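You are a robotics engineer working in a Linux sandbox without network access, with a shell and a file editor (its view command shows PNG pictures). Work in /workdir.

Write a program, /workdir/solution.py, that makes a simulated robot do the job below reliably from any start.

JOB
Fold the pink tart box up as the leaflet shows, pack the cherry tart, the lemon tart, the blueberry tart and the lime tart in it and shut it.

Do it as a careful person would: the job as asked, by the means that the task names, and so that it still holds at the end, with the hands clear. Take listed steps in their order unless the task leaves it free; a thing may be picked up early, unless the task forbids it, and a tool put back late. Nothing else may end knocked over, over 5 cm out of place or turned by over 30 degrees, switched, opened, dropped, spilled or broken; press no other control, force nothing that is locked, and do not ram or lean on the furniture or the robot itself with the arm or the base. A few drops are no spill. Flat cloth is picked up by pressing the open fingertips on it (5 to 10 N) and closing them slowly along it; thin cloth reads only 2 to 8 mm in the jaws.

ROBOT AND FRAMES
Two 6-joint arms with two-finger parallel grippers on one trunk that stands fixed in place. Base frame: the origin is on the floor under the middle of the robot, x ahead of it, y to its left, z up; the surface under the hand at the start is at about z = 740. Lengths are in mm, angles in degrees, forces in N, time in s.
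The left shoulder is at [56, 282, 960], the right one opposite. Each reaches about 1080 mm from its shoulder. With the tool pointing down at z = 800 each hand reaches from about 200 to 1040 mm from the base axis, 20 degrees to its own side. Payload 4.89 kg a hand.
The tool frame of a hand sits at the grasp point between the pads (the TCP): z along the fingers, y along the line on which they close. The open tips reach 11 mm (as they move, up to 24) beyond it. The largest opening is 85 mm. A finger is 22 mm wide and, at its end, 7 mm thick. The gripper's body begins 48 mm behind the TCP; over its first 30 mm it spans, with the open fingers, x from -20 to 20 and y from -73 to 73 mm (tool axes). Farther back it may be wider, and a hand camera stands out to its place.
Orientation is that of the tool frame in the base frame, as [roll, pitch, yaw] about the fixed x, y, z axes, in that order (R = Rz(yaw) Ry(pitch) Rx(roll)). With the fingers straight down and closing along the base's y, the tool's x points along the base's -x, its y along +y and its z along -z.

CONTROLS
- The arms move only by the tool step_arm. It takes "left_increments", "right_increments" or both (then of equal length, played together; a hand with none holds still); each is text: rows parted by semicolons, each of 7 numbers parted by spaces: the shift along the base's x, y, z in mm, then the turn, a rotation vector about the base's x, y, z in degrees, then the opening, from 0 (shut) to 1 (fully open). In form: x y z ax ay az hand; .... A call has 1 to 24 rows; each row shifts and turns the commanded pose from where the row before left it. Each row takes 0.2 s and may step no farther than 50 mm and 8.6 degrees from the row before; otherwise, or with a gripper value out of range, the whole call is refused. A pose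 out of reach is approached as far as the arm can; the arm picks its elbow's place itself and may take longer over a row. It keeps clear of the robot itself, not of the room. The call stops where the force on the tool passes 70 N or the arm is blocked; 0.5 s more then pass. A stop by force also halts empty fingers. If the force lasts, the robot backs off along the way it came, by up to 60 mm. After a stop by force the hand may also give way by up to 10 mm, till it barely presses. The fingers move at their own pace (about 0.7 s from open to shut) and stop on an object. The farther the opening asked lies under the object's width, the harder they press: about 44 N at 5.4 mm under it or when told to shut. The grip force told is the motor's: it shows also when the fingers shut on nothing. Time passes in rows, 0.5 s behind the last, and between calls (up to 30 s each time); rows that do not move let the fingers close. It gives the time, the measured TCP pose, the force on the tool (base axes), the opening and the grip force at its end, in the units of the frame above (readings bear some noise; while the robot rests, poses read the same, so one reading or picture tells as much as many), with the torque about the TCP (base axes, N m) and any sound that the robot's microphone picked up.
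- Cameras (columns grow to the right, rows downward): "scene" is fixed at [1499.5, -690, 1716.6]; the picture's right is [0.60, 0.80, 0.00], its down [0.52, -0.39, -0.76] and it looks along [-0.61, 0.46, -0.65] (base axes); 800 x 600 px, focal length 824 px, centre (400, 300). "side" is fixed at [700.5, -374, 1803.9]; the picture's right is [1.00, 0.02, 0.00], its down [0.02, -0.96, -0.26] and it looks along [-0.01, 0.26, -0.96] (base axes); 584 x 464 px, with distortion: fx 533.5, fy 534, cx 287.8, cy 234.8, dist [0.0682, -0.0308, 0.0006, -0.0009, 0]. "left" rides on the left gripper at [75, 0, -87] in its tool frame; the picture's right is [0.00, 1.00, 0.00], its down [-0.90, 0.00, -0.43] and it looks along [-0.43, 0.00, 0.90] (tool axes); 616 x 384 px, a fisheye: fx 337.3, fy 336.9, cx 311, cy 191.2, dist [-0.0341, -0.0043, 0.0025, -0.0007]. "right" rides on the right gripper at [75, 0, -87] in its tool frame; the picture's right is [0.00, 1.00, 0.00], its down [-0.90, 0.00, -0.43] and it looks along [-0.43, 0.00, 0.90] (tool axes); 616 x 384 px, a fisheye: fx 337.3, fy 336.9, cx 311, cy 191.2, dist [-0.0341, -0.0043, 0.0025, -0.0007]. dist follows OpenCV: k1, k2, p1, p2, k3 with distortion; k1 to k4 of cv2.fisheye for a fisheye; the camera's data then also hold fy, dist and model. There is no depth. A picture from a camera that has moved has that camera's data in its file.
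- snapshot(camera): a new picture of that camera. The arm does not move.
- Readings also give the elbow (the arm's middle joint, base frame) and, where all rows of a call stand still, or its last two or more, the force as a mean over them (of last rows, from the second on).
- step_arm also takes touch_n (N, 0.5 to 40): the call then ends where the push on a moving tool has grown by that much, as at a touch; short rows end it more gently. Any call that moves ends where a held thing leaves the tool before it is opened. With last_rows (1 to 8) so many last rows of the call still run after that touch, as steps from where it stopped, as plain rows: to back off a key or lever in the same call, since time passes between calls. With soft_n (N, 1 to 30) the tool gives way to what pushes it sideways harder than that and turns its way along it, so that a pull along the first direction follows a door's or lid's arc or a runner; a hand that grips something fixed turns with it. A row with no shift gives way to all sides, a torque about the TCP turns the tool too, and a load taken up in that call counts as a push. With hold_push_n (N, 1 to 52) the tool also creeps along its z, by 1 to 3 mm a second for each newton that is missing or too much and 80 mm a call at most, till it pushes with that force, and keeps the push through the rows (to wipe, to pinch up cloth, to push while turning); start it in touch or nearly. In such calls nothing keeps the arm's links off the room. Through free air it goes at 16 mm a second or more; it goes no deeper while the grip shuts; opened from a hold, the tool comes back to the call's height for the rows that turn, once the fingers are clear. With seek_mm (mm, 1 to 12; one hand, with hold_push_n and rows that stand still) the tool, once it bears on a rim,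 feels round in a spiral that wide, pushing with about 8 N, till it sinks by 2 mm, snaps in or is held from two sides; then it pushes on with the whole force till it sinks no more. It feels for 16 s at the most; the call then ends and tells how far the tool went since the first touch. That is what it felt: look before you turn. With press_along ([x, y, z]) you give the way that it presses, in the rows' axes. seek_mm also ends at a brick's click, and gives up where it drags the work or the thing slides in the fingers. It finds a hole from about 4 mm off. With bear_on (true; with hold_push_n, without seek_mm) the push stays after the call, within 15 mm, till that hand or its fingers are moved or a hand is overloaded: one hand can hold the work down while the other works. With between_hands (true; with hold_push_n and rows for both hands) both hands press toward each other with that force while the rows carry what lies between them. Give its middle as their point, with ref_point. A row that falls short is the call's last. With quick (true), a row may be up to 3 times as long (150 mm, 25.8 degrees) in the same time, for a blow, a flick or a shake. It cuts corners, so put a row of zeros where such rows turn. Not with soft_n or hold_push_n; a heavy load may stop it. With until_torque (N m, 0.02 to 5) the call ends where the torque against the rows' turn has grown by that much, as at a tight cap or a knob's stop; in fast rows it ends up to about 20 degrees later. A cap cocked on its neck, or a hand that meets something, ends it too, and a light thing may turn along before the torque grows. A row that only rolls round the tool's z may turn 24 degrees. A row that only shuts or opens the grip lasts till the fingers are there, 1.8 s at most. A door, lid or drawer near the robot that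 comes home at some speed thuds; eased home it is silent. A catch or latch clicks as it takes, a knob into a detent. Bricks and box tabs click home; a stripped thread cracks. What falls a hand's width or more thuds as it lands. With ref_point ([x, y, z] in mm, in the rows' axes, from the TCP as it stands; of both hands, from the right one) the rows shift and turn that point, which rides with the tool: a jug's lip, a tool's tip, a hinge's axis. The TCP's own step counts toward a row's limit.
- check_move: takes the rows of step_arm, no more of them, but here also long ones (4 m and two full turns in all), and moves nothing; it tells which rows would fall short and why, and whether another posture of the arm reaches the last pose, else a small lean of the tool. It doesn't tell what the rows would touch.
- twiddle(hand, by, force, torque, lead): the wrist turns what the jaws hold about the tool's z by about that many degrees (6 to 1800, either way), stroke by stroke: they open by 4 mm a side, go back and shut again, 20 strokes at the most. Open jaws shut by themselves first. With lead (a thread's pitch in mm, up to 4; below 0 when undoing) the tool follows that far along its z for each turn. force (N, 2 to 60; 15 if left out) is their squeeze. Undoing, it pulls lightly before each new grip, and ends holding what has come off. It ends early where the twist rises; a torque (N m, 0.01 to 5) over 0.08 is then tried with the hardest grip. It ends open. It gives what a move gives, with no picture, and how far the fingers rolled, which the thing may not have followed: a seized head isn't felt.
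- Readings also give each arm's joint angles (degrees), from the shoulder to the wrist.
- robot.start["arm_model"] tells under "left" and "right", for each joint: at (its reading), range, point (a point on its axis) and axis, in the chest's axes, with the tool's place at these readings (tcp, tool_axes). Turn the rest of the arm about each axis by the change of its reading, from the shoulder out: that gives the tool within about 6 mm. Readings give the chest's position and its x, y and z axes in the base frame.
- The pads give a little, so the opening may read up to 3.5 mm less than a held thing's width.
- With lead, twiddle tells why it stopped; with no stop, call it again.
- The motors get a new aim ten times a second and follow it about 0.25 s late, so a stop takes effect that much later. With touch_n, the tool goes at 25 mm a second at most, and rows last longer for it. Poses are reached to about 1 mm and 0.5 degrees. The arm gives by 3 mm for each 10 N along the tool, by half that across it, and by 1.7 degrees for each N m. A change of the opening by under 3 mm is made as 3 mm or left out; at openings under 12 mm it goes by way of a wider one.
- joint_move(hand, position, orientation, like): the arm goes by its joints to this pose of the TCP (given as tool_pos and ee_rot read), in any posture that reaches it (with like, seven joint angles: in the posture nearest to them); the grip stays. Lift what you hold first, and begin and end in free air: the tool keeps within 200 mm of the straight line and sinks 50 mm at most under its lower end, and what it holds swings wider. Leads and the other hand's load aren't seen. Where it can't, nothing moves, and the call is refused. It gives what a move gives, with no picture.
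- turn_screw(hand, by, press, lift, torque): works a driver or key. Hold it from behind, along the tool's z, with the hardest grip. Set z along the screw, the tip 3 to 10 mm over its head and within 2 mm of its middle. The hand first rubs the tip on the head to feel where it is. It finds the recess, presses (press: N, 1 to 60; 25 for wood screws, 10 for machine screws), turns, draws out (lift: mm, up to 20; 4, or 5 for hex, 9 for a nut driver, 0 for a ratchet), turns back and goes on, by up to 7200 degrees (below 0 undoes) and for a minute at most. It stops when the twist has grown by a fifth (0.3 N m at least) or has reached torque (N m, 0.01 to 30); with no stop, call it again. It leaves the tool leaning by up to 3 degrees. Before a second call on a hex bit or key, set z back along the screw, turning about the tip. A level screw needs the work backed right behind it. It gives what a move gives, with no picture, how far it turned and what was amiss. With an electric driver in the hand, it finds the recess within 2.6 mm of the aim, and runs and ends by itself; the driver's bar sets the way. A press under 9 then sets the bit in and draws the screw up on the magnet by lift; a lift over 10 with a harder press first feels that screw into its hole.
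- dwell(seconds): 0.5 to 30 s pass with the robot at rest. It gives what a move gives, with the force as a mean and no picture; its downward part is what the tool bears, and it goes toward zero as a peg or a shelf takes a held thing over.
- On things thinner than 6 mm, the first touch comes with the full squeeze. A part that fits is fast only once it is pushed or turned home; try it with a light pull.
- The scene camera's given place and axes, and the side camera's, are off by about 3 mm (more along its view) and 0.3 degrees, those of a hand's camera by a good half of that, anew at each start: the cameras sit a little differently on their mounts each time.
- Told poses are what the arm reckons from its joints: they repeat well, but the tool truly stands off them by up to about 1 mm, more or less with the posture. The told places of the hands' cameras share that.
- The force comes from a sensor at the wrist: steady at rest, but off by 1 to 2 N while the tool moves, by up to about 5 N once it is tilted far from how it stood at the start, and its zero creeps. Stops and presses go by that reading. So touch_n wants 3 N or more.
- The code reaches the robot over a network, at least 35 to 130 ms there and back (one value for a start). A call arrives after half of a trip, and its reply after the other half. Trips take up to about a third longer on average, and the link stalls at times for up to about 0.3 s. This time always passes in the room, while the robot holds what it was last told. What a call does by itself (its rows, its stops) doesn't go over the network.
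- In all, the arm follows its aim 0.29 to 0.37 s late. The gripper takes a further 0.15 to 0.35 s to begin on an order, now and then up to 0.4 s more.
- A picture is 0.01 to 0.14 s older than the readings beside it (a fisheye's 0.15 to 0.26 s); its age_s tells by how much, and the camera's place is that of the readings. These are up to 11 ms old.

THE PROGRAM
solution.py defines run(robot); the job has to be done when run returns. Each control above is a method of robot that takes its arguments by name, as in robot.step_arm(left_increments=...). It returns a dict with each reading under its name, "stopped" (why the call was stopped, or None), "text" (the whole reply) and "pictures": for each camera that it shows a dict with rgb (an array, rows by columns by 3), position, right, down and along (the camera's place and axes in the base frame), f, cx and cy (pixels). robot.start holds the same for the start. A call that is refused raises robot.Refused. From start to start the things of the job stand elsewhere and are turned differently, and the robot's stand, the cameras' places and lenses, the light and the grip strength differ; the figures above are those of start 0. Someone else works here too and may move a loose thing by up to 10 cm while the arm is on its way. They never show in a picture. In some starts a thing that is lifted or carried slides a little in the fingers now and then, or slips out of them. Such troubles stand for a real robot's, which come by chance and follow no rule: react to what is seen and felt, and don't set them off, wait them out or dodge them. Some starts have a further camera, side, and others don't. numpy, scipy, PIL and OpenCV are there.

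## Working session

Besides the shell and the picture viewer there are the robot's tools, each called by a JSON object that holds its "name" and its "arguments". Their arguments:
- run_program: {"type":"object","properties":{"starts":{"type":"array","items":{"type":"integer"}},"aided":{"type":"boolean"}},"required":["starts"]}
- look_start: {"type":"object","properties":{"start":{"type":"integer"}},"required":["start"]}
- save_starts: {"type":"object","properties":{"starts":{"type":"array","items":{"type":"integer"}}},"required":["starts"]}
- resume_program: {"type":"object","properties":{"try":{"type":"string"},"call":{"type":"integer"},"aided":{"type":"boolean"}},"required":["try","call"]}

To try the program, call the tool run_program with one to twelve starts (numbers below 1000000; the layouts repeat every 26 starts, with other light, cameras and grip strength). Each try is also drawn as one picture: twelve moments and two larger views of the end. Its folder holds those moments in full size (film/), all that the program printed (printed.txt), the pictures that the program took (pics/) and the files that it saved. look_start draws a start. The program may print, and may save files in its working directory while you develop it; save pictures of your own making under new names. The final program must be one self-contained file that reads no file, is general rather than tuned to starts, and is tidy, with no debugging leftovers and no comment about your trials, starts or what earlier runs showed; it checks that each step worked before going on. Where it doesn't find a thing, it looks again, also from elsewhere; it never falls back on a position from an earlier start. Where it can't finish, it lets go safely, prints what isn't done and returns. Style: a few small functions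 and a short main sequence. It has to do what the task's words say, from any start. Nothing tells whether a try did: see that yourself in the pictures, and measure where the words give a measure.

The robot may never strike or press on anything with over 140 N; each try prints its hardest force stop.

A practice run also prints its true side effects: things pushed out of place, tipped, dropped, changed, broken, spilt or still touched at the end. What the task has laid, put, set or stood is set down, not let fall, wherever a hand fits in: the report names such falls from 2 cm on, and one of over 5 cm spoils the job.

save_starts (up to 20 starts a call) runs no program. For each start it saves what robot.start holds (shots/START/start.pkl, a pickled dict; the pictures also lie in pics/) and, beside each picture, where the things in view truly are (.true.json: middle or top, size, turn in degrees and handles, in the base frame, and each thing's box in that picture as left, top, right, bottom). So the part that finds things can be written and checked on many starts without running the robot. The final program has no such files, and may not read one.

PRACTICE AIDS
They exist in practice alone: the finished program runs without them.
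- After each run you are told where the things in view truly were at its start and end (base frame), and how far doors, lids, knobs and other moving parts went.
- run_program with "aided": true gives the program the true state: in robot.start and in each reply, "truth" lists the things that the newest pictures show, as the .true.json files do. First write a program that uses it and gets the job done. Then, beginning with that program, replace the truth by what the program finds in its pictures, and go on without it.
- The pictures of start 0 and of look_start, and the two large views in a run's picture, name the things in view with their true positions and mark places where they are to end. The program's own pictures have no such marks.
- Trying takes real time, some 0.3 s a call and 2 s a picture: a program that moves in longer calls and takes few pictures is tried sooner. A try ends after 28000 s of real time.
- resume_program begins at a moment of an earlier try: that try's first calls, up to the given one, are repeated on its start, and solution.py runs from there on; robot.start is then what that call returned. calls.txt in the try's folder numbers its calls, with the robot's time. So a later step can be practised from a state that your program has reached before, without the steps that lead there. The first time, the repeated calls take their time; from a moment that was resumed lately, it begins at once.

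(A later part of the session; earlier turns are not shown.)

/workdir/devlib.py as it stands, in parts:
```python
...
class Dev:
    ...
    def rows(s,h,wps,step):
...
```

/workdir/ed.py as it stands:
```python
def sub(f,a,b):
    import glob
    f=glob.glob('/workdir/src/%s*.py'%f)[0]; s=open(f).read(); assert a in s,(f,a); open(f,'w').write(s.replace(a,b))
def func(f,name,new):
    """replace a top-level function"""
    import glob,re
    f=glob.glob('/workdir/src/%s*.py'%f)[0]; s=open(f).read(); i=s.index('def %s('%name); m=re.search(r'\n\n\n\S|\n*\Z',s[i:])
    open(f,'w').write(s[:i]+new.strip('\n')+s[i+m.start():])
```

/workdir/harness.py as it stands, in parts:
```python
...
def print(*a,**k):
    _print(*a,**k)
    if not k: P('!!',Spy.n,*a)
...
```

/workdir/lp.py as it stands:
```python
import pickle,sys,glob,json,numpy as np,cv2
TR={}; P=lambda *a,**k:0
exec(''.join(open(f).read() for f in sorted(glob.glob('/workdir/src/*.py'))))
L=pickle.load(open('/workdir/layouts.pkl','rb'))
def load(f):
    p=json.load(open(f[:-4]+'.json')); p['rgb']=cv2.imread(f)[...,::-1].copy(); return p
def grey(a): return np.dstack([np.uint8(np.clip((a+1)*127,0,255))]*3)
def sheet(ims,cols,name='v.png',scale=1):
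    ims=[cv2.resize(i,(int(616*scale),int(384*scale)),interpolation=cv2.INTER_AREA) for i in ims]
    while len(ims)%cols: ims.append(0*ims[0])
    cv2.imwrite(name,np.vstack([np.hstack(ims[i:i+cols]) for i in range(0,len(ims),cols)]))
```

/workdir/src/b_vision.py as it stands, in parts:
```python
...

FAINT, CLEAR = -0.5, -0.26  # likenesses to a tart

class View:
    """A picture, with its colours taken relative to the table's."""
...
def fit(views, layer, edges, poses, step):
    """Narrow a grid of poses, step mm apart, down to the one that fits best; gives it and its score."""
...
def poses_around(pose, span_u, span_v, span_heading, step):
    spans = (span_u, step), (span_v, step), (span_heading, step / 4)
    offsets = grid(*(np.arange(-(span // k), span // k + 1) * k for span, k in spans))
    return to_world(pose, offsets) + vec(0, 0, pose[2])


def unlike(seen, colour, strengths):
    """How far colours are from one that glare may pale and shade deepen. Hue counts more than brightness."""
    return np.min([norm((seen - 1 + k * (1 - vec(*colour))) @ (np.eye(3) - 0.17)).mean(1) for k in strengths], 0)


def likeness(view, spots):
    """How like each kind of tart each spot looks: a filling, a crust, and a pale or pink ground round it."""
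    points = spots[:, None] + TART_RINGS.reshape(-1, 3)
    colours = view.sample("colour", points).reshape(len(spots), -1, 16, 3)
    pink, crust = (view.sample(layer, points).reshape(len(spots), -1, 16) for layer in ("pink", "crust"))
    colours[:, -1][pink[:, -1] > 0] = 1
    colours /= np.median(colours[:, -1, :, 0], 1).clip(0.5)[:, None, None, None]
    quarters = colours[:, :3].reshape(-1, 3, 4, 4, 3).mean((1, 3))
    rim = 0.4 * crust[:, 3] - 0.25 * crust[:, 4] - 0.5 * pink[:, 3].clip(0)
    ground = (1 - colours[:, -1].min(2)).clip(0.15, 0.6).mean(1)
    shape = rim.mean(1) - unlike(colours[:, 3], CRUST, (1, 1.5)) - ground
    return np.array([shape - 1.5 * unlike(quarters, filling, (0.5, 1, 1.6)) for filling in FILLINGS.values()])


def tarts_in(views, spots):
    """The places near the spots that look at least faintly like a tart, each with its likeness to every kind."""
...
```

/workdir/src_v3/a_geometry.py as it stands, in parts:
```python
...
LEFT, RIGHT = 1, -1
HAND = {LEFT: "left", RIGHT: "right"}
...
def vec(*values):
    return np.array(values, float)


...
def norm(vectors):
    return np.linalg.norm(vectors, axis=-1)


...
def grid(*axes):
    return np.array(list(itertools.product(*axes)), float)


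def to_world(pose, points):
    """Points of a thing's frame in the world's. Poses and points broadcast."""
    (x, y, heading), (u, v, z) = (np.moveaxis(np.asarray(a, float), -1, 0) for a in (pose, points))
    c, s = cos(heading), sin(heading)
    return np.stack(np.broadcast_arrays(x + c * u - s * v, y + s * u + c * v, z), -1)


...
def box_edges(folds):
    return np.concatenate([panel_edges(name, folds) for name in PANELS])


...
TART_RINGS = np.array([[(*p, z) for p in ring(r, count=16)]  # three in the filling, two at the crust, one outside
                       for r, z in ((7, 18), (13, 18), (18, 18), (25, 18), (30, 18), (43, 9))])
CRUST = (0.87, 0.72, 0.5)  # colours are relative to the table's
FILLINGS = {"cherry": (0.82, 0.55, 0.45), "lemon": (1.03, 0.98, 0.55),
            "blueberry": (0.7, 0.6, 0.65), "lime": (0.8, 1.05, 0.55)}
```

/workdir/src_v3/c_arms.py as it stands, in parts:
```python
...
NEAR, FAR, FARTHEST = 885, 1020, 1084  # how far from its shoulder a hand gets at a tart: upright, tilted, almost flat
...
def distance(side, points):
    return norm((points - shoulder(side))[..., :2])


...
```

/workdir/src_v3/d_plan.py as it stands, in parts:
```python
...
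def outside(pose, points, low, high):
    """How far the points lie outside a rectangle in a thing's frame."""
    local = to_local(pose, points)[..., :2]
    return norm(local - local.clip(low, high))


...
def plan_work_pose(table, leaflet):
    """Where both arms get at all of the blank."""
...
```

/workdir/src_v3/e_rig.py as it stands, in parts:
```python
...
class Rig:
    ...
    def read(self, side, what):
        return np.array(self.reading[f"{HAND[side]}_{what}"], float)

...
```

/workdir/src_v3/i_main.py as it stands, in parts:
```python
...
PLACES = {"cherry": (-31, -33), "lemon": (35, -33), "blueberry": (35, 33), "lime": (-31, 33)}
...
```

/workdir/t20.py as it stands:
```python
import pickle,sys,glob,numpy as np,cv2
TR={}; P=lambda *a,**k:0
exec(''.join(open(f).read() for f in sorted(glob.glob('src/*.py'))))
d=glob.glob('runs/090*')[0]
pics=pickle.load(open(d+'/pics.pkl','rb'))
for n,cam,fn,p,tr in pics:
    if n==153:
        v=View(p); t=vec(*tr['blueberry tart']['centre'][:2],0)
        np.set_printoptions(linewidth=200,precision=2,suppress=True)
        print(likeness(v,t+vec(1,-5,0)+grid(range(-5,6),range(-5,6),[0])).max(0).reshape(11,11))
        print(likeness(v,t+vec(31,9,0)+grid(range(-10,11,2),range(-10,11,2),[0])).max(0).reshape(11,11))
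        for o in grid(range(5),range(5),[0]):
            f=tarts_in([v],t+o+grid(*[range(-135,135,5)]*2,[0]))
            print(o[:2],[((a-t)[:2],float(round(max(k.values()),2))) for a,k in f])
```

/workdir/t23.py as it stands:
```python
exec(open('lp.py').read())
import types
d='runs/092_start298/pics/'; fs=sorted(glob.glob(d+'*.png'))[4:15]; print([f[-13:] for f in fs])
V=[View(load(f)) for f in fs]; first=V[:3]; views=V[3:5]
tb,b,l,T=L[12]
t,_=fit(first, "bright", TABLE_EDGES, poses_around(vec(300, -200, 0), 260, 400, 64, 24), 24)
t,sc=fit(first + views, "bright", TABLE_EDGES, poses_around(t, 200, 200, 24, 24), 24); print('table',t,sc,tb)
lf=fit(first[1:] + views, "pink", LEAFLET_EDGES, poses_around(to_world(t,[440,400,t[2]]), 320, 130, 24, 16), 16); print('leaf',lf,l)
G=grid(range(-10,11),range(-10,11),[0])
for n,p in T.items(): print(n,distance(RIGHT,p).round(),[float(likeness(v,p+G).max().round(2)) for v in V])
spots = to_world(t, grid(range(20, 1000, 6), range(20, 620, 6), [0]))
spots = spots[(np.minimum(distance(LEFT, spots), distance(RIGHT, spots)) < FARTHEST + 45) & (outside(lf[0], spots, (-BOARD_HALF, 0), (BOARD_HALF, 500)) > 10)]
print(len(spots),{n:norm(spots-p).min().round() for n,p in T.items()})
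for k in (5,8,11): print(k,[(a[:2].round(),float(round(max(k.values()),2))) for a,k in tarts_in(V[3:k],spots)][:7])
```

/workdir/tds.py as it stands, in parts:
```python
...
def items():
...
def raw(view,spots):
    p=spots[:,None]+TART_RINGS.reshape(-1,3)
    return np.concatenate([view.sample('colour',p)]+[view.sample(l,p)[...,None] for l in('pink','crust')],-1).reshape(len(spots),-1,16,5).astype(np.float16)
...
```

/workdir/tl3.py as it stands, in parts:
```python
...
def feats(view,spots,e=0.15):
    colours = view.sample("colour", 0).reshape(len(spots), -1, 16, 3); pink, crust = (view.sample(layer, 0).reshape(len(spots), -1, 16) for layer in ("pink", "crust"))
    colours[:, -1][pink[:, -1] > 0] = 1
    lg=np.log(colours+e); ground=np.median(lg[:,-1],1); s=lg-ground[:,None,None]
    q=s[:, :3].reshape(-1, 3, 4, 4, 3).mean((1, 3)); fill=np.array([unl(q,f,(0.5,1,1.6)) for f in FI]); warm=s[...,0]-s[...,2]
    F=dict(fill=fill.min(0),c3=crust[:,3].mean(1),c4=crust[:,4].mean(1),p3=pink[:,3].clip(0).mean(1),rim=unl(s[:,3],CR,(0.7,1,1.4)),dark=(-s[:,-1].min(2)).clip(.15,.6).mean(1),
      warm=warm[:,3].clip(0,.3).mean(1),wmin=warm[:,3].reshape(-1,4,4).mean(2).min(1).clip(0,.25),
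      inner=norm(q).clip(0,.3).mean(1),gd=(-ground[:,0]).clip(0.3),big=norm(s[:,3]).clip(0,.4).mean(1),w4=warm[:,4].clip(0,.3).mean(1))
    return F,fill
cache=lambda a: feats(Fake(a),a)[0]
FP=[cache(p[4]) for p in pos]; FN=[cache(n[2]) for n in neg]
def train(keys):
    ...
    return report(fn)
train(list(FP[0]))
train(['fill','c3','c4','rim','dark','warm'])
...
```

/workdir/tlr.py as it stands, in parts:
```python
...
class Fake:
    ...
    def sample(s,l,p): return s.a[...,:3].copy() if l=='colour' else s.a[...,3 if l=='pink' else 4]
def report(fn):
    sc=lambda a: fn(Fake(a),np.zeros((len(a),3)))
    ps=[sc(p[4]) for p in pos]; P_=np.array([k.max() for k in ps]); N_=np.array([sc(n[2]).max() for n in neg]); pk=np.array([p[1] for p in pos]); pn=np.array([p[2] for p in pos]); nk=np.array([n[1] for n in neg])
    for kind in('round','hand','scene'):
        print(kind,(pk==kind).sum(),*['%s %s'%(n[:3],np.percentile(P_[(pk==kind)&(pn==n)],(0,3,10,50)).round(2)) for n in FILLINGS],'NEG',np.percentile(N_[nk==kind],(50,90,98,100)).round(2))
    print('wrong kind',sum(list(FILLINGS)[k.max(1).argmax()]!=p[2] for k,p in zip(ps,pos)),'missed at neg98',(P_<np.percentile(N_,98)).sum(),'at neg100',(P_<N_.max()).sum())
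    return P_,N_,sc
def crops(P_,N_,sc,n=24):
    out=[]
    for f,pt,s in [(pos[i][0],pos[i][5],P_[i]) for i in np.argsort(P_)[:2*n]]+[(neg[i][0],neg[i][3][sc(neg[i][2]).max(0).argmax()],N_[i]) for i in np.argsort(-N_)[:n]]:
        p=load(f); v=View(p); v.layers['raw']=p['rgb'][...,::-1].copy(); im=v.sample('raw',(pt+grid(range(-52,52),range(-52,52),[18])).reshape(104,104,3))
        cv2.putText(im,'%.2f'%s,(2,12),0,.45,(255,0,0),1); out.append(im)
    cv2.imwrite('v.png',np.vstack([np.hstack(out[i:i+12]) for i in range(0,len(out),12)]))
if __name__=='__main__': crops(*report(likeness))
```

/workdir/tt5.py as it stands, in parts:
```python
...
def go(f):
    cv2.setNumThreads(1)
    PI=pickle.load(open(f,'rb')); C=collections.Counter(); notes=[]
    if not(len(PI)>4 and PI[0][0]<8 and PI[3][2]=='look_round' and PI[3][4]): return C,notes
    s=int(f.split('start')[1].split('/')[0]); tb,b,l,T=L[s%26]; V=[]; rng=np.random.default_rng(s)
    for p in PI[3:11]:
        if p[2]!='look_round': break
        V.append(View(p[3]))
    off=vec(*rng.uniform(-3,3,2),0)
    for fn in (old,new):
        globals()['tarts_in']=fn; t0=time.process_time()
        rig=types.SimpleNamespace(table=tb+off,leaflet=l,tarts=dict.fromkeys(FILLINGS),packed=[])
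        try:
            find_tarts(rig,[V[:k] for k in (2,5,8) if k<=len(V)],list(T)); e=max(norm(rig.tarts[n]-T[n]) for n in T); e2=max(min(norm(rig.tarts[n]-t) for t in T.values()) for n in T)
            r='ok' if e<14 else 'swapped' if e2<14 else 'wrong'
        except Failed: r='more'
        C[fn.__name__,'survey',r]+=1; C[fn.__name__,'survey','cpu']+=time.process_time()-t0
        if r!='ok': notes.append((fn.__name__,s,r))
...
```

View /workdir/v.png

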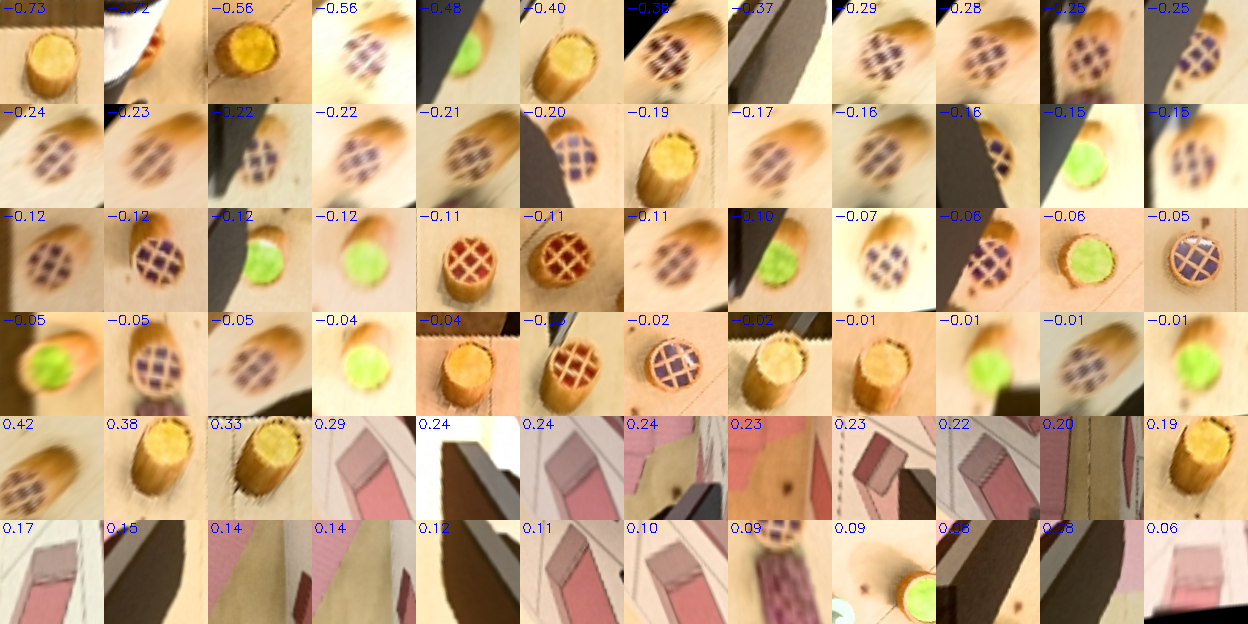

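```bash
cd /workdir && cat > tds2.py <<'E'
"""hover and in-box samples, from the runs' pictures"""
__name__,me='x',__name__; exec(open('/workdir/tds.py').read())
def go(d):
    cv2.setNumThreads(1); s=int(d.split('start')[1]); T=L[s%26][3]; pos=[]; neg=[]; done={n:0 for n in T}
    for f in sorted(glob.glob(d+'/pics/*_right.png'))[4:]:
        c=json.load(open(f[:-4]+'.json')); R_=np.array([c['right'],c['down'],c['along']]); x=-0.9*R_[1]-0.43*R_[2]; z=-0.43*R_[1]+0.9*R_[2]
        tip=np.array(c['position'])-75*x+111*z-[0,0,740]
        for n,t in T.items():
            if norm((tip-t)[:2])<25 and 20<tip[2]<125 and done[n]<2:
                done[n]+=1; v=View(load(f)); G=t+grid(range(-8,9),range(-8,9),[0]); k=likeness(v,G).max(0); top=G[np.argsort(-k)[:25]]
                pos.append((f,'hover',n,float(k.max()),raw(v,top),top[0]))
                sp=t+grid(*[range(-135,135,5)]*2,[0]); k=likeness(v,sp).max(0); keep=np.min([norm(sp-p) for p in list(T.values())+[p for p,kk in tarts_in([v],sp) if max(kk.values())>-.2]],0)>45; sp=sp[keep]; k=k[keep]
                cc=np.vstack([sp[np.argsort(-k)[:80]],sp[np.argsort(-k)[80::24]]]); neg.append((f,'hover',raw(v,cc),cc))
    return pos,neg
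if me=='__main__':
    from multiprocessing import Pool
    __name__=me; go.__module__='__main__'
    ds={d.split('start')[1]:d for d in sorted(glob.glob('runs/*'),key=lambda d:len(glob.glob(d+'/pics/*.png'))) if os.path.exists(d+'/pics/007_right.png')}
    R=Pool(2).map(go,ds.values(),1); pos,neg=pickle.load(open('tds0.pkl','rb'))
    def good(p):
        c=np.array(json.load(open(p[0][:-4]+'.json'))['position'])-p[5]-[0,0,740]; return c[2]/norm(c)>(0.55 if p[1]=='scene' else 0.75)
    pos=[p for p in pos if good(p)]+[p for r in R for p in r[0]]
    neg=[(f,k,a[m],c[m]) for f,k,a,c in neg for m in [np.min([norm(c-t) for t in L[int(re.search(r'(?:shots/|start)(\d+)',f)[1])%26][3].values()],0)>58]]+[p for r in R for p in r[1]]
    pickle.dump((pos,neg),open('tds1.pkl','wb')); print(len(pos),len(neg))
E
OMP_NUM_THREADS=1 python3 tds2.py; sed -i "s/for kind in('round','hand','scene')/for kind in('round','hand','scene','hover')/" tlr.py
python3 - <<'E'
s=open('/workdir/tl3.py').read()
s=s.replace("    return F,fill\n","""    old=likeness(view,np.zeros((len(spots),3))); F['old']=old.max(0); F['ofill']=F.pop('fill')
    return F,old
""")
s=s[:s.index('train(list(FP[0]))')]+'''
report(likeness)
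train(['old']+[k for k in FP[0] if k!='old'])
train(['old','warm'])
train(['old','warm','inner'])
train(['old','c3','c4','inner'])
crops(*train(['old','c3','c4','warm','inner']))
'''
open('/workdir/tl4.py','w').write(s)
E
python3 tl4.py tds1.pkl
```

```text
1055 939
round 117 che [-0.37 -0.28 -0.09  0.05] lem [-0.28 -0.15 -0.06  0.06] blu [-0.36 -0.35 -0.34 -0.24] lim [-0.55 -0.52 -0.46 -0.21] NEG [-0.44 -0.38 -0.32 -0.26]
hand 40 che [-0.3  -0.25 -0.15 -0.01] lem [-0.35 -0.18 -0.02  0.11] blu [0.04 0.04 0.04 0.05] lim [-0.47 -0.45 -0.39 -0.07] NEG [-0.45 -0.34 -0.29 -0.22]
scene 601 che [-0.73 -0.38 -0.22 -0.06] lem [-0.61 -0.4  -0.3  -0.01] blu [-0.37 -0.16 -0.1   0.03] lim [-0.63 -0.24 -0.12  0.02] NEG [-0.37 -0.29 -0.26 -0.24]
hover 297 che [-0.89 -0.37 -0.27 -0.03] lem [-0.55 -0.46 -0.36 -0.04] blu [-0.71 -0.57 -0.21  0.03] lim [-0.59 -0.34 -0.22 -0.06] NEG [-0.52 -0.4  -0.35 -0.3 ]
wrong kind 16 missed at neg98 72 at neg100 93

 {'old': 0.89, 'c3': 0.54, 'c4': -0.77, 'p3': -0.36, 'rim': 0.06, 'dark': -0.25, 'warm': 0.86, 'wmin': 0.27, 'inner': 0.28, 'gd': -0.17, 'big': 0.52, 'w4': 0.23, 'ofill': 0.03} -0.51
round 117 che [0.01 0.3  0.7  0.99] lem [0.15 0.31 0.43 0.78] blu [-0.18 -0.17 -0.13  0.09] lim [-0.21 -0.18 -0.11  0.38] NEG [-0.58 -0.38 -0.23  0.08]
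hand 40 che [0.09 0.22 0.48 0.83] lem [-0.02  0.29  0.5   1.11] blu [0.67 0.67 0.67 0.67] lim [-0.01  0.03  0.13  0.71] NEG [-0.53 -0.28 -0.1   0.12]
scene 601 che [-0.76 -0.04  0.18  0.56] lem [-0.78 -0.02  0.14  0.6 ] blu [-0.13  0.18  0.32  0.62] lim [-0.23  0.21  0.43  0.73] NEG [-0.44 -0.26 -0.15 -0.09]
hover 297 che [-0.99  0.19  0.49  1.07] lem [-0.67  0.33  0.6   1.07] blu [-1.01 -0.69  0.35  0.97] lim [-0.66  0.25  0.48  0.84] NEG [-0.48 -0.15  0.18  0.53]
wrong kind 19 missed at neg98 28 at neg100 255

 {'old': 1.28, 'warm': 2.31} -0.13
round 117 che [-0.13  0.07  0.35  0.6 ] lem [0.19 0.29 0.43 0.62] blu [-0.16 -0.14 -0.1   0.11] lim [-0.3  -0.25 -0.15  0.24] NEG [-0.58 -0.45 -0.22 -0.11]
hand 40 che [-0.05  0.06  0.27  0.51] lem [0.04 0.24 0.44 0.69] blu [0.51 0.51 0.51 0.53] lim [-0.32 -0.28 -0.17  0.46] NEG [-0.55 -0.31 -0.11  0.17]
scene 601 che [-0.96 -0.17  0.15  0.47] lem [-0.48 -0.02  0.11  0.49] blu [-0.21  0.22  0.33  0.55] lim [-0.36  0.14  0.36  0.56] NEG [-0.43 -0.25 -0.16 -0.09]
hover 297 che [-1.24  0.03  0.21  0.52] lem [-0.63 -0.09  0.1   0.5 ] blu [-1.03 -0.65  0.24  0.59] lim [-0.78  0.09  0.23  0.47] NEG [-0.57 -0.26 -0.    0.14]
wrong kind 16 missed at neg98 24 at neg100 78

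 {'old': 1.28, 'warm': 2.05, 'inner': 0.53} -0.2
round 117 che [-0.1   0.09  0.34  0.6 ] lem [0.18 0.2  0.36 0.61] blu [-0.13 -0.11 -0.07  0.13] lim [-0.29 -0.25 -0.15  0.21] NEG [-0.59 -0.45 -0.2  -0.1 ]
hand 40 che [-0.01  0.09  0.29  0.52] lem [-0.06  0.15  0.33  0.66] blu [0.52 0.52 0.52 0.54] lim [-0.28 -0.24 -0.14  0.44] NEG [-0.54 -0.29 -0.08  0.18]
scene 601 che [-0.91 -0.13  0.17  0.47] lem [-0.44 -0.03  0.1   0.48] blu [-0.18  0.24  0.35  0.56] lim [-0.45  0.15  0.35  0.57] NEG [-0.43 -0.24 -0.12 -0.06]
hover 297 che [-1.23  0.04  0.22  0.52] lem [-0.65 -0.08  0.1   0.5 ] blu [-1.1  -0.72  0.25  0.6 ] lim [-0.82  0.1   0.24  0.46] NEG [-0.56 -0.24 -0.03  0.15]
wrong kind 16 missed at neg98 25 at neg100 80

 {'old': 1.11, 'c3': 0.81, 'c4': -1.02, 'inner': 0.85} -0.49
round 117 che [0.1  0.36 0.87 1.16] lem [0.11 0.24 0.39 0.81] blu [-0.18 -0.16 -0.12  0.11] lim [-0.34 -0.32 -0.27  0.3 ] NEG [-0.5  -0.35 -0.25  0.01]
hand 40 che [0.14 0.28 0.53 0.91] lem [-0.02  0.28  0.48  1.23] blu [0.75 0.75 0.76 0.77] lim [-0.    0.04  0.14  0.7 ] NEG [-0.45 -0.23 -0.05  0.11]
scene 601 che [-0.81 -0.14  0.17  0.59] lem [-1.12 -0.17  0.05  0.6 ] blu [-0.1   0.15  0.32  0.67] lim [-0.32  0.09  0.41  0.77] NEG [-0.37 -0.16 -0.05  0.09]
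hover 297 che [-0.99  0.15  0.56  1.21] lem [-0.67  0.2   0.56  1.19] blu [-1.02 -0.73  0.28  1.12] lim [-0.62  0.18  0.42  0.91] NEG [-0.45 -0.16  0.16  0.52]
wrong kind 19 missed at neg98 34 at neg100 252

 {'old': 0.95, 'c3': 0.6, 'c4': -0.83, 'warm': 1.19, 'inner': 0.48} -0.52
round 117 che [0.09 0.36 0.76 1.04] lem [0.14 0.29 0.41 0.78] blu [-0.17 -0.15 -0.12  0.09] lim [-0.24 -0.22 -0.17  0.34] NEG [-0.54 -0.38 -0.29  0.05]
hand 40 che [0.14 0.28 0.53 0.86] lem [-0.    0.3   0.49  1.14] blu [0.68 0.68 0.69 0.69] lim [-0.02  0.02  0.12  0.69] NEG [-0.5  -0.27 -0.07  0.06]
scene 601 che [-0.79 -0.05  0.2   0.58] lem [-0.85 -0.04  0.13  0.6 ] blu [-0.12  0.17  0.32  0.62] lim [-0.26  0.16  0.41  0.73] NEG [-0.43 -0.25 -0.11 -0.07]
hover 297 che [-1.04  0.21  0.57  1.1 ] lem [-0.68  0.27  0.58  1.09] blu [-0.99 -0.67  0.34  1.01] lim [-0.63  0.22  0.45  0.87] NEG [-0.47 -0.17  0.15  0.54]
wrong kind 19 missed at neg98 28 at neg100 282
```

View /workdir/v.png

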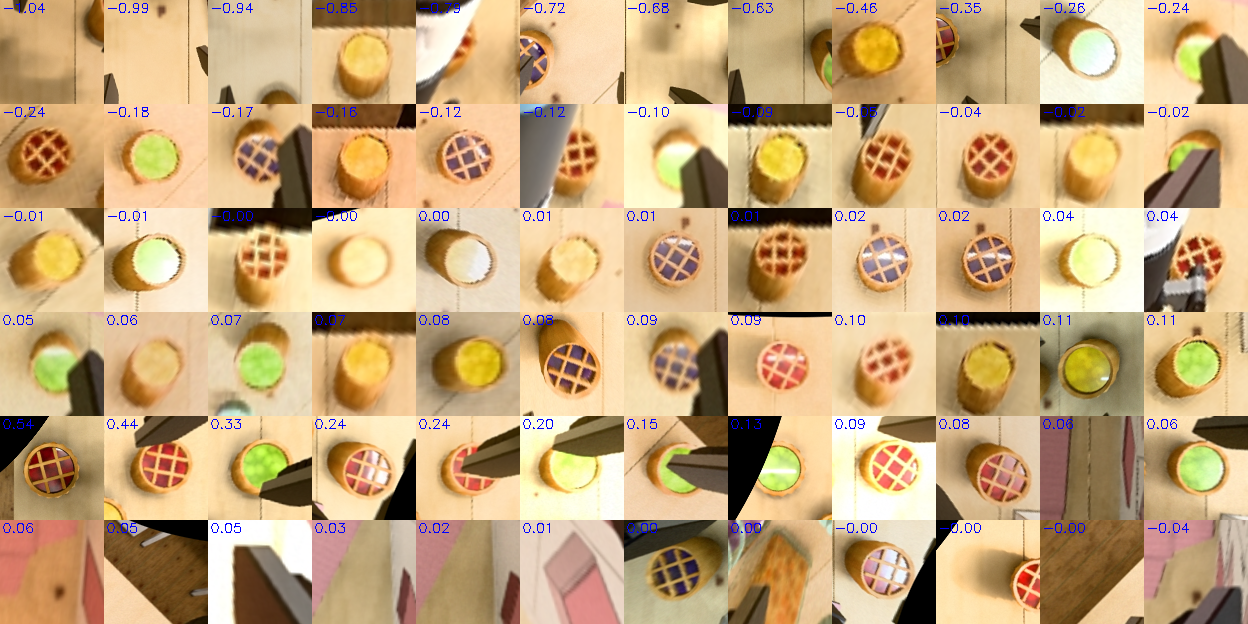

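```bash
cd /workdir && python3 - <<'E'
from ed import *
sub('b','''    rim = 0.4 * crust[:, 3] - 0.25 * crust[:, 4] - 0.5 * pink[:, 3].clip(0)
''','''    warmth = np.log((colours[..., 0] + 0.15) / (colours[..., 2] + 0.15))
    warmer = (warmth[:, 3] - np.median(warmth[:, -1:], 2)).clip(0, 0.3)
    rim = 1.5 * warmer + 0.9 * (crust[:, 3] - crust[:, 4]) - 0.5 * pink[:, 3].clip(0)
''')
sub('b','FAINT, CLEAR = -0.5, -0.26','FAINT, CLEAR = 0.0, 0.35')
E
python3 tlr.py tds1.pkl
cat > tt6.py <<'E'
exec(open('lp.py').read())
import os
from multiprocessing import Pool
F={f"{h} {p}":90 for h in HAND.values() for p in("side","front ear","back ear","wing")}; F.update({"front":90,"inner wall":180,"flap":50,"back":28})
def go(d):
    cv2.setNumThreads(1); s=int(d.split('start')[1]); tb,b,l,T=L[s%26]; B=plan_work_pose(tb,l); rows=[]
    for f in sorted(glob.glob(d+'/pics/*_right.png'))[-27:-1]:
        c=json.load(open(f[:-4]+'.json'))
        if abs(c['position'][2]-740-301)>6: continue
        v=View(load(f)); B1,sc=fit([v],'card',box_edges(F),poses_around(B,36,36,9,12),12); B0,_=fit([v],'pink',box_edges(F),poses_around(B,36,36,9,12),12)
        rows.append([likeness(v,to_world(B1,vec(1.1*u,1.1*w,3)+grid(*[range(-12,13,2)]*2,[0]))).max() for u,w in PLACES.values()]+[sc,norm(B1-B0)])
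    return s,np.array(rows)
if __name__=='__main__':
    A=[]
    for s,r in Pool(2).map(go,[d for d in sorted(glob.glob('runs/08[35]*')+glob.glob('runs/092*')) if len(open(d+'/calls.txt').readlines())>450],1):
        a=np.sort(r[:,:4].ravel()); i=np.diff(a).argmax(); A.append((s,a[i],a[i+1],r[-1,:4].min(),r[:,4].min(),r[:,5].max()))
    A=np.array(A); np.set_printoptions(suppress=True,precision=2,linewidth=200)
    for k,n in enumerate(['empty max','packed min','last min','box score','card-pink'],1): print(n,np.sort(A[:,k]))
E
OMP_NUM_THREADS=1 python3 tt6.py
```

```text
round 117 che [0.4  0.65 1.07 1.31] lem [0.57 0.73 0.84 1.16] blu [0.19 0.21 0.24 0.44] lim [0.16 0.19 0.25 0.7 ] NEG [-0.15 -0.    0.11  0.35]
hand 40 che [0.44 0.58 0.82 1.13] lem [0.37 0.7  0.94 1.48] blu [1.02 1.02 1.02 1.03] lim [0.27 0.32 0.42 1.03] NEG [-0.13  0.09  0.23  0.42]
scene 601 che [-0.49  0.33  0.55  0.9 ] lem [-0.38  0.35  0.51  0.94] blu [0.23 0.56 0.68 0.97] lim [0.13 0.57 0.77 1.07] NEG [-0.04  0.15  0.24  0.29]
hover 297 che [-0.76  0.53  0.86  1.34] lem [-0.26  0.58  0.84  1.33] blu [-0.55 -0.24  0.7   1.27] lim [-0.25  0.57  0.79  1.14] NEG [-0.06  0.24  0.52  0.82]
wrong kind 19 missed at neg98 26 at neg100 194
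empty max [-1.   -1.   -0.99 -0.98 -0.97 -0.96 -0.95 -0.95 -0.94 -0.94 -0.94 -0.92 -0.92 -0.91 -0.9  -0.89 -0.89 -0.88 -0.87 -0.87 -0.86 -0.85 -0.85 -0.84 -0.83 -0.82 -0.82 -0.8  -0.79 -0.75 -0.72 -0.66 -0.28]
packed min [0.24 0.57 0.65 0.7  0.77 0.78 0.8  0.83 0.87 0.88 0.88 0.89 0.92 0.92 0.96 0.96 0.97 0.98 0.98 1.01 1.02 1.04 1.04 1.08 1.11 1.13 1.13 1.15 1.18 1.21 1.21 1.23 1.26]
last min [-0.32  0.59  0.65  0.74  0.8   0.84  0.86  0.88  0.91  0.91  0.92  0.94  0.96  0.96  0.97  0.98  0.98  1.02  1.04  1.04  1.06  1.08  1.12  1.13  1.14  1.15  1.17  1.21  1.21  1.23  1.27  1.28  1.34]
box score [0.06 0.07 0.08 0.08 0.08 0.08 0.08 0.08 0.08 0.08 0.09 0.09 0.09 0.09 0.09 0.09 0.09 0.09 0.09 0.1  0.1  0.1  0.1  0.1  0.1  0.1  0.1  0.11 0.11 0.11 0.15 0.15 0.18]
card-pink [0.   0.   0.   0.   0.   0.   0.   0.   0.   0.   0.   0.   0.   0.   0.   0.   0.   0.   0.   0.   0.   0.   0.23 0.27 0.42 0.8  0.8  0.8  1.44 3.4  3.67 4.47 5.26]
```

```bash
cd /workdir && sed -i 's/for fn in (old,new):/for fn in (new,):/' tt5.py && OMP_NUM_THREADS=1 python3 tt5.py; python3 t20.py | tail -25 | cut -c1-50 | awk '{$1="";$2="";print}' | sort | uniq -c;  python3 t23.py | tail -8 | sed 's/array//g'
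```

```text
('new', 'moved', 'ok') 154
('new', 'moved', 'other wrong') 2
('new', 'moved', 'rough') 4
('new', 'moved', 'unseen') 2
('new', 'moved', 'wrong') 5
('new', 'still', 'ok') 155
('new', 'still', 'other wrong') 1
('new', 'still', 'rough') 8
('new', 'still', 'wrong') 2
('new', 'survey', 'cpu') 66.0
('new', 'survey', 'ok') 13
('new', 'survey', 'wrong') 2
[('new', 129, 'wrong'), ('new', 109, 'wrong')]
     25   [(array([ 1., -5.]), 0.9)]
cherry 398.0 [0.39, 0.58, 0.07, 1.33, 0.81, 0.41, -1.79, 1.06, 0.39, -1.71, -1.79]
lemon 321.0 [0.86, -1.15, 0.63, 1.17, -1.48, 0.76, -1.79, 1.16, 0.79, 0.72, 1.08]
blueberry 1004.0 [1.27, -1.64, 0.39, -1.67, -0.38, 1.26, 0.88, 0.38, 1.25, 0.89, 0.43]
lime 1025.0 [0.8, -0.71, -1.13, 0.61, 0.84, 0.8, 0.96, -1.41, 0.8, 0.42, 0.61]
12678 {'cherry': np.float64(3.0), 'lemon': np.float64(3.0), 'blueberry': np.float64(2.0), 'lime': np.float64(2.0)}
5 [(([255., -75.]), 1.31), (([ 302., -208.]), 1.18), (([954.,  86.]), 0.85), (([ 369., -113.]), 0.02)]
8 [(([255., -75.]), 1.31), (([1049., -238.]), 1.24), (([ 302., -208.]), 1.18), (([954.,  84.]), 0.98), (([1157., -237.]), 0.2), (([1096., -232.]), 0.08), (([756.,  56.]), 0.03)]
11 [(([255., -75.]), 1.31), (([1049., -238.]), 1.24), (([ 302., -208.]), 1.18), (([954.,  84.]), 0.98), (([1157., -237.]), 0.2), (([1096., -232.]), 0.11), (([763., 189.]), 0.11)]
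```

```bash
cd /workdir && cat > tt7.py <<'E'
"""survey on all stored runs: the best candidates"""
exec(open('lp.py').read())
import os
from multiprocessing import Pool
def go(d):
    cv2.setNumThreads(1); s=int(d.split('start')[1]); tb,b,l,T=L[s%26]; V=[View(load(d+'/pics/%03d_right.png'%k)) for k in(12,16)]
    spots=to_world(tb,grid(range(20,1000,6),range(20,620,6),[0])); spots=spots[(np.minimum(distance(LEFT,spots),distance(RIGHT,spots))<FARTHEST+45)&(outside(l,spots,(-210,0),(210,500))>10)]
    return [(round(float(max(k.values())),2),s,round(min(norm(p-t) for t in T.values())),*map(int,p[:2])) for p,k in tarts_in(V,spots)]
if __name__=='__main__':
    ds={d.split('start')[1]:d for d in sorted(glob.glob('runs/*')) if all(os.path.exists(d+'/pics/%03d_right.png'%k) for k in(7,12,16))}
    R=sorted(sum(Pool(2).map(go,ds.values(),1),[]))
    print(len(ds),'false',[r for r in R if r[2]>12][::-1][:10]); print('true',[r[:3] for r in R if r[2]<=12][:30])
E
OMP_NUM_THREADS=1 python3 tt7.py; sed -i "s/    for k,n in enumerate(\['empty/    print(A[(A[:,3]<.5)|(A[:,5]>1)|(A[:,2]<.5)|(A[:,1]>-.5)]); sys.exit()\n&/" tt6.py;  OMP_NUM_THREADS=1 python3 tt6.py
```

```text
42 false [(1.01, 277, 16, 976, 55), (0.95, 307, 16, 1005, 61), (0.9, 311, 18, 1020, 62), (0.84, 129, 18, 1020, 63), (0.73, 135, 13, 1073, 148), (0.64, 109, 33, 960, -14), (0.61, 271, 20, 941, -89), (0.58, 270, 18, 969, -101), (0.54, 309, 24, 1014, -117), (0.41, 307, 236, 647, 116)]
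true [(0.07, 113, 5), (0.08, 222, 4), (0.16, 310, 5), (0.2, 134, 11), (0.24, 127, 3), (0.35, 106, 2), (0.36, 127, 3), (0.37, 106, 3), (0.49, 306, 4), (0.53, 262, 5), (0.58, 135, 5), (0.59, 302, 4), (0.63, 28, 7), (0.65, 28, 4), (0.66, 145, 3), (0.68, 262, 4), (0.69, 117, 11), (0.73, 276, 5), (0.73, 302, 2), (0.75, 134, 4), (0.75, 309, 4), (0.76, 267, 6), (0.76, 267, 6), (0.77, 112, 1), (0.77, 260, 5), (0.78, 288, 3), (0.78, 291, 8), (0.82, 277, 3), (0.83, 288, 2), (0.83, 295, 3)]
[[134.    -0.28   0.24  -0.32   0.06   0.  ]
 [267.    -0.94   0.8    0.8    0.09   1.44]
 [271.    -0.89   0.87   0.94   0.08   3.67]
 [272.    -0.84   1.13   1.23   0.11   3.4 ]
 [277.    -0.79   0.92   0.92   0.08   4.47]
 [288.    -0.75   0.98   0.98   0.08   5.26]]
```

```bash
cd /workdir && cat > tl5.py <<'E'
import sys,os; __name__='x'; exec(open('tlr.py').read())
def parts(view,spots):
    points = spots[:, None] + TART_RINGS.reshape(-1, 3)
    colours = view.sample("colour", points).reshape(len(spots), -1, 16, 3)
    pink, crust = (view.sample(layer, points).reshape(len(spots), -1, 16) for layer in ("pink", "crust"))
    colours[:, -1][pink[:, -1] > 0] = 1
    colours /= np.median(colours[:, -1, :, 0], 1).clip(0.5)[:, None, None, None]
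    quarters = colours[:, :3].reshape(-1, 3, 4, 4, 3).mean((1, 3))
    warmth = np.log((colours[..., 0] + 0.15) / (colours[..., 2] + 0.15))
    warmer = (warmth[:, 3] - np.median(warmth[:, -1:], 2)).clip(0, 0.3)
    ground = (1 - colours[:, -1].min(2)).clip(0.15, 0.6).mean(1)
    return np.c_[warmer.mean(1),warmer.mean(1).clip(0,.2),crust[:,3].mean(1),-crust[:,4].mean(1),-np.min([unlike(quarters, f, (0.5, 1, 1.6)) for f in FILLINGS.values()],0),-unlike(colours[:, 3], CRUST, (1, 1.5)),-ground-.5*pink[:,3].clip(0).mean(1)].astype(np.float32)
G=grid(np.arange(-27,28,1.5),np.arange(-27,28,1.5),[0]); G=G[norm(G)<28]
if not os.path.exists('tl5.pkl'):
    PP=[p for p in pickle.load(open('tds0.pkl','rb'))[0] if p[1]!='scene' and p[3]>-.4]+[p for p in pos if p[1]=='hover' and p[3]>-.5]; X=[]
    for p in PP:
        t=L[int(re.search(r'(?:shots/|start)(\d+)',p[0])[1])%26][3][p[2]]; v=View(load(p[0])); c=np.array(v.camera['position'])-t-[0,0,740]; X.append((p[1]=='hover',c[2]/norm(c),parts(v,t+G)))
    pickle.dump(X,open('tl5.pkl','wb'))
X=pickle.load(open('tl5.pkl','rb')); H=np.array([x[0] for x in X]); XX=np.array([x[2] for x in X])
XP=np.array([parts(Fake(p[4]),np.zeros((25,3))) for p in pos if p[1]!='scene' and p[3]>-.5]); XN=[parts(Fake(n[2]),np.zeros((len(n[2]),3))) for n in neg if n[1]!='hover']
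for w in [(0,0,.4,.25,1.5,1,1),(1.5,0,.9,.9,1.5,1,1),(1.5,0,.4,.25,1.5,1,1),(0,2.5,.4,.25,1.5,1,1),(0,2.5,.6,.6,1.5,1,1),(0,2.5,.6,.4,2,1,1),(0,2.5,.8,.6,2,1,1),(0,3,.6,.4,1.5,1,1),(0,4,.6,.4,2,1,1),(1,2,.6,.4,2,1,1),(0,3,.6,.4,1.5,.5,1),(0,3,.6,.4,1.5,1,.5),(0,3,.8,.3,1.5,1,1),(0,3,.4,.8,1.5,1,1)]:
    e=norm(G[(XX@w).argmax(1)]); p=(XP@w).max(1); n=np.array([(x@w).max() for x in XN])
    print(w,'far>12:',(e[~H]>12).sum(),'hover>6:',(e[H]>6).sum(),'>10:',(e[H]>10).sum(),'mean %.1f'%e[H].mean(),'pos',np.percentile(p,(0,1,3,10,50)).round(2),'neg',np.percentile(n,(50,90,98,100)).round(2),'miss',(p<np.percentile(n,99)).sum(),(p<n.max()).sum())
print(len(H)-H.sum(),H.sum(),len(XP))
E
OMP_NUM_THREADS=1 python3 tl5.py tds1.pkl
```

```text
(0, 0, 0.4, 0.25, 1.5, 1, 1) far>12: 7 hover>6: 17 >10: 2 mean 2.8 pos [-0.47 -0.41 -0.36 -0.22  0.01] neg [-0.42 -0.32 -0.27 -0.22] miss 35 45
(1.5, 0, 0.9, 0.9, 1.5, 1, 1) far>12: 46 hover>6: 16 >10: 2 mean 2.7 pos [-0.26  0.35  0.54  0.84  1.26] neg [-0.1   0.1   0.23  0.42] miss 4 7
(1.5, 0, 0.4, 0.25, 1.5, 1, 1) far>12: 16 hover>6: 17 >10: 2 mean 2.7 pos [-0.4  -0.04  0.05  0.21  0.44] neg [-0.33 -0.16 -0.03  0.12] miss 8 29
(0, 2.5, 0.4, 0.25, 1.5, 1, 1) far>12: 10 hover>6: 17 >10: 2 mean 2.7 pos [-0.36  0.08  0.14  0.28  0.51] neg [-0.26 -0.02  0.15  0.28] miss 23 45
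(0, 2.5, 0.6, 0.6, 1.5, 1, 1) far>12: 29 hover>6: 16 >10: 2 mean 2.7 pos [-0.3   0.26  0.39  0.59  0.89] neg [-0.19  0.07  0.23  0.41] miss 5 17
(0, 2.5, 0.6, 0.4, 2, 1, 1) far>12: 14 hover>6: 17 >10: 2 mean 2.7 pos [-0.36  0.15  0.23  0.42  0.71] neg [-0.23  0.02  0.19  0.36] miss 15 31
(0, 2.5, 0.8, 0.6, 2, 1, 1) far>12: 24 hover>6: 17 >10: 2 mean 2.7 pos [-0.31  0.33  0.41  0.64  1.  ] neg [-0.14  0.12  0.29  0.46] miss 6 19
(0, 3, 0.6, 0.4, 1.5, 1, 1) far>12: 22 hover>6: 17 >10: 2 mean 2.7 pos [-0.3   0.35  0.4   0.58  0.86] neg [-0.15  0.14  0.32  0.48] miss 5 26
(0, 4, 0.6, 0.4, 2, 1, 1) far>12: 15 hover>6: 17 >10: 2 mean 2.7 pos [-0.29  0.45  0.53  0.72  1.01] neg [-0.11  0.26  0.47  0.66] miss 9 31
(1, 2, 0.6, 0.4, 2, 1, 1) far>12: 18 hover>6: 16 >10: 2 mean 2.7 pos [-0.33  0.32  0.4   0.61  0.9 ] neg [-0.2   0.1   0.29  0.48] miss 8 26
(0, 3, 0.6, 0.4, 1.5, 0.5, 1) far>12: 24 hover>6: 16 >10: 2 mean 2.7 pos [-0.19  0.44  0.5   0.67  0.93] neg [-0.01  0.27  0.42  0.56] miss 5 22
(0, 3, 0.6, 0.4, 1.5, 1, 0.5) far>12: 28 hover>6: 17 >10: 2 mean 2.7 pos [-0.18  0.47  0.53  0.7   0.95] neg [-0.03  0.28  0.43  0.58] miss 6 20
(0, 3, 0.8, 0.3, 1.5, 1, 1) far>12: 28 hover>6: 15 >10: 2 mean 2.7 pos [-0.29  0.42  0.49  0.67  0.98] neg [-0.05  0.26  0.45  0.58] miss 14 25
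(0, 3, 0.4, 0.8, 1.5, 1, 1) far>12: 53 hover>6: 18 >10: 5 mean 2.8 pos [-0.28  0.27  0.45  0.63  0.98] neg [-0.19  0.06  0.26  0.44] miss 6 14
497 290 446
```

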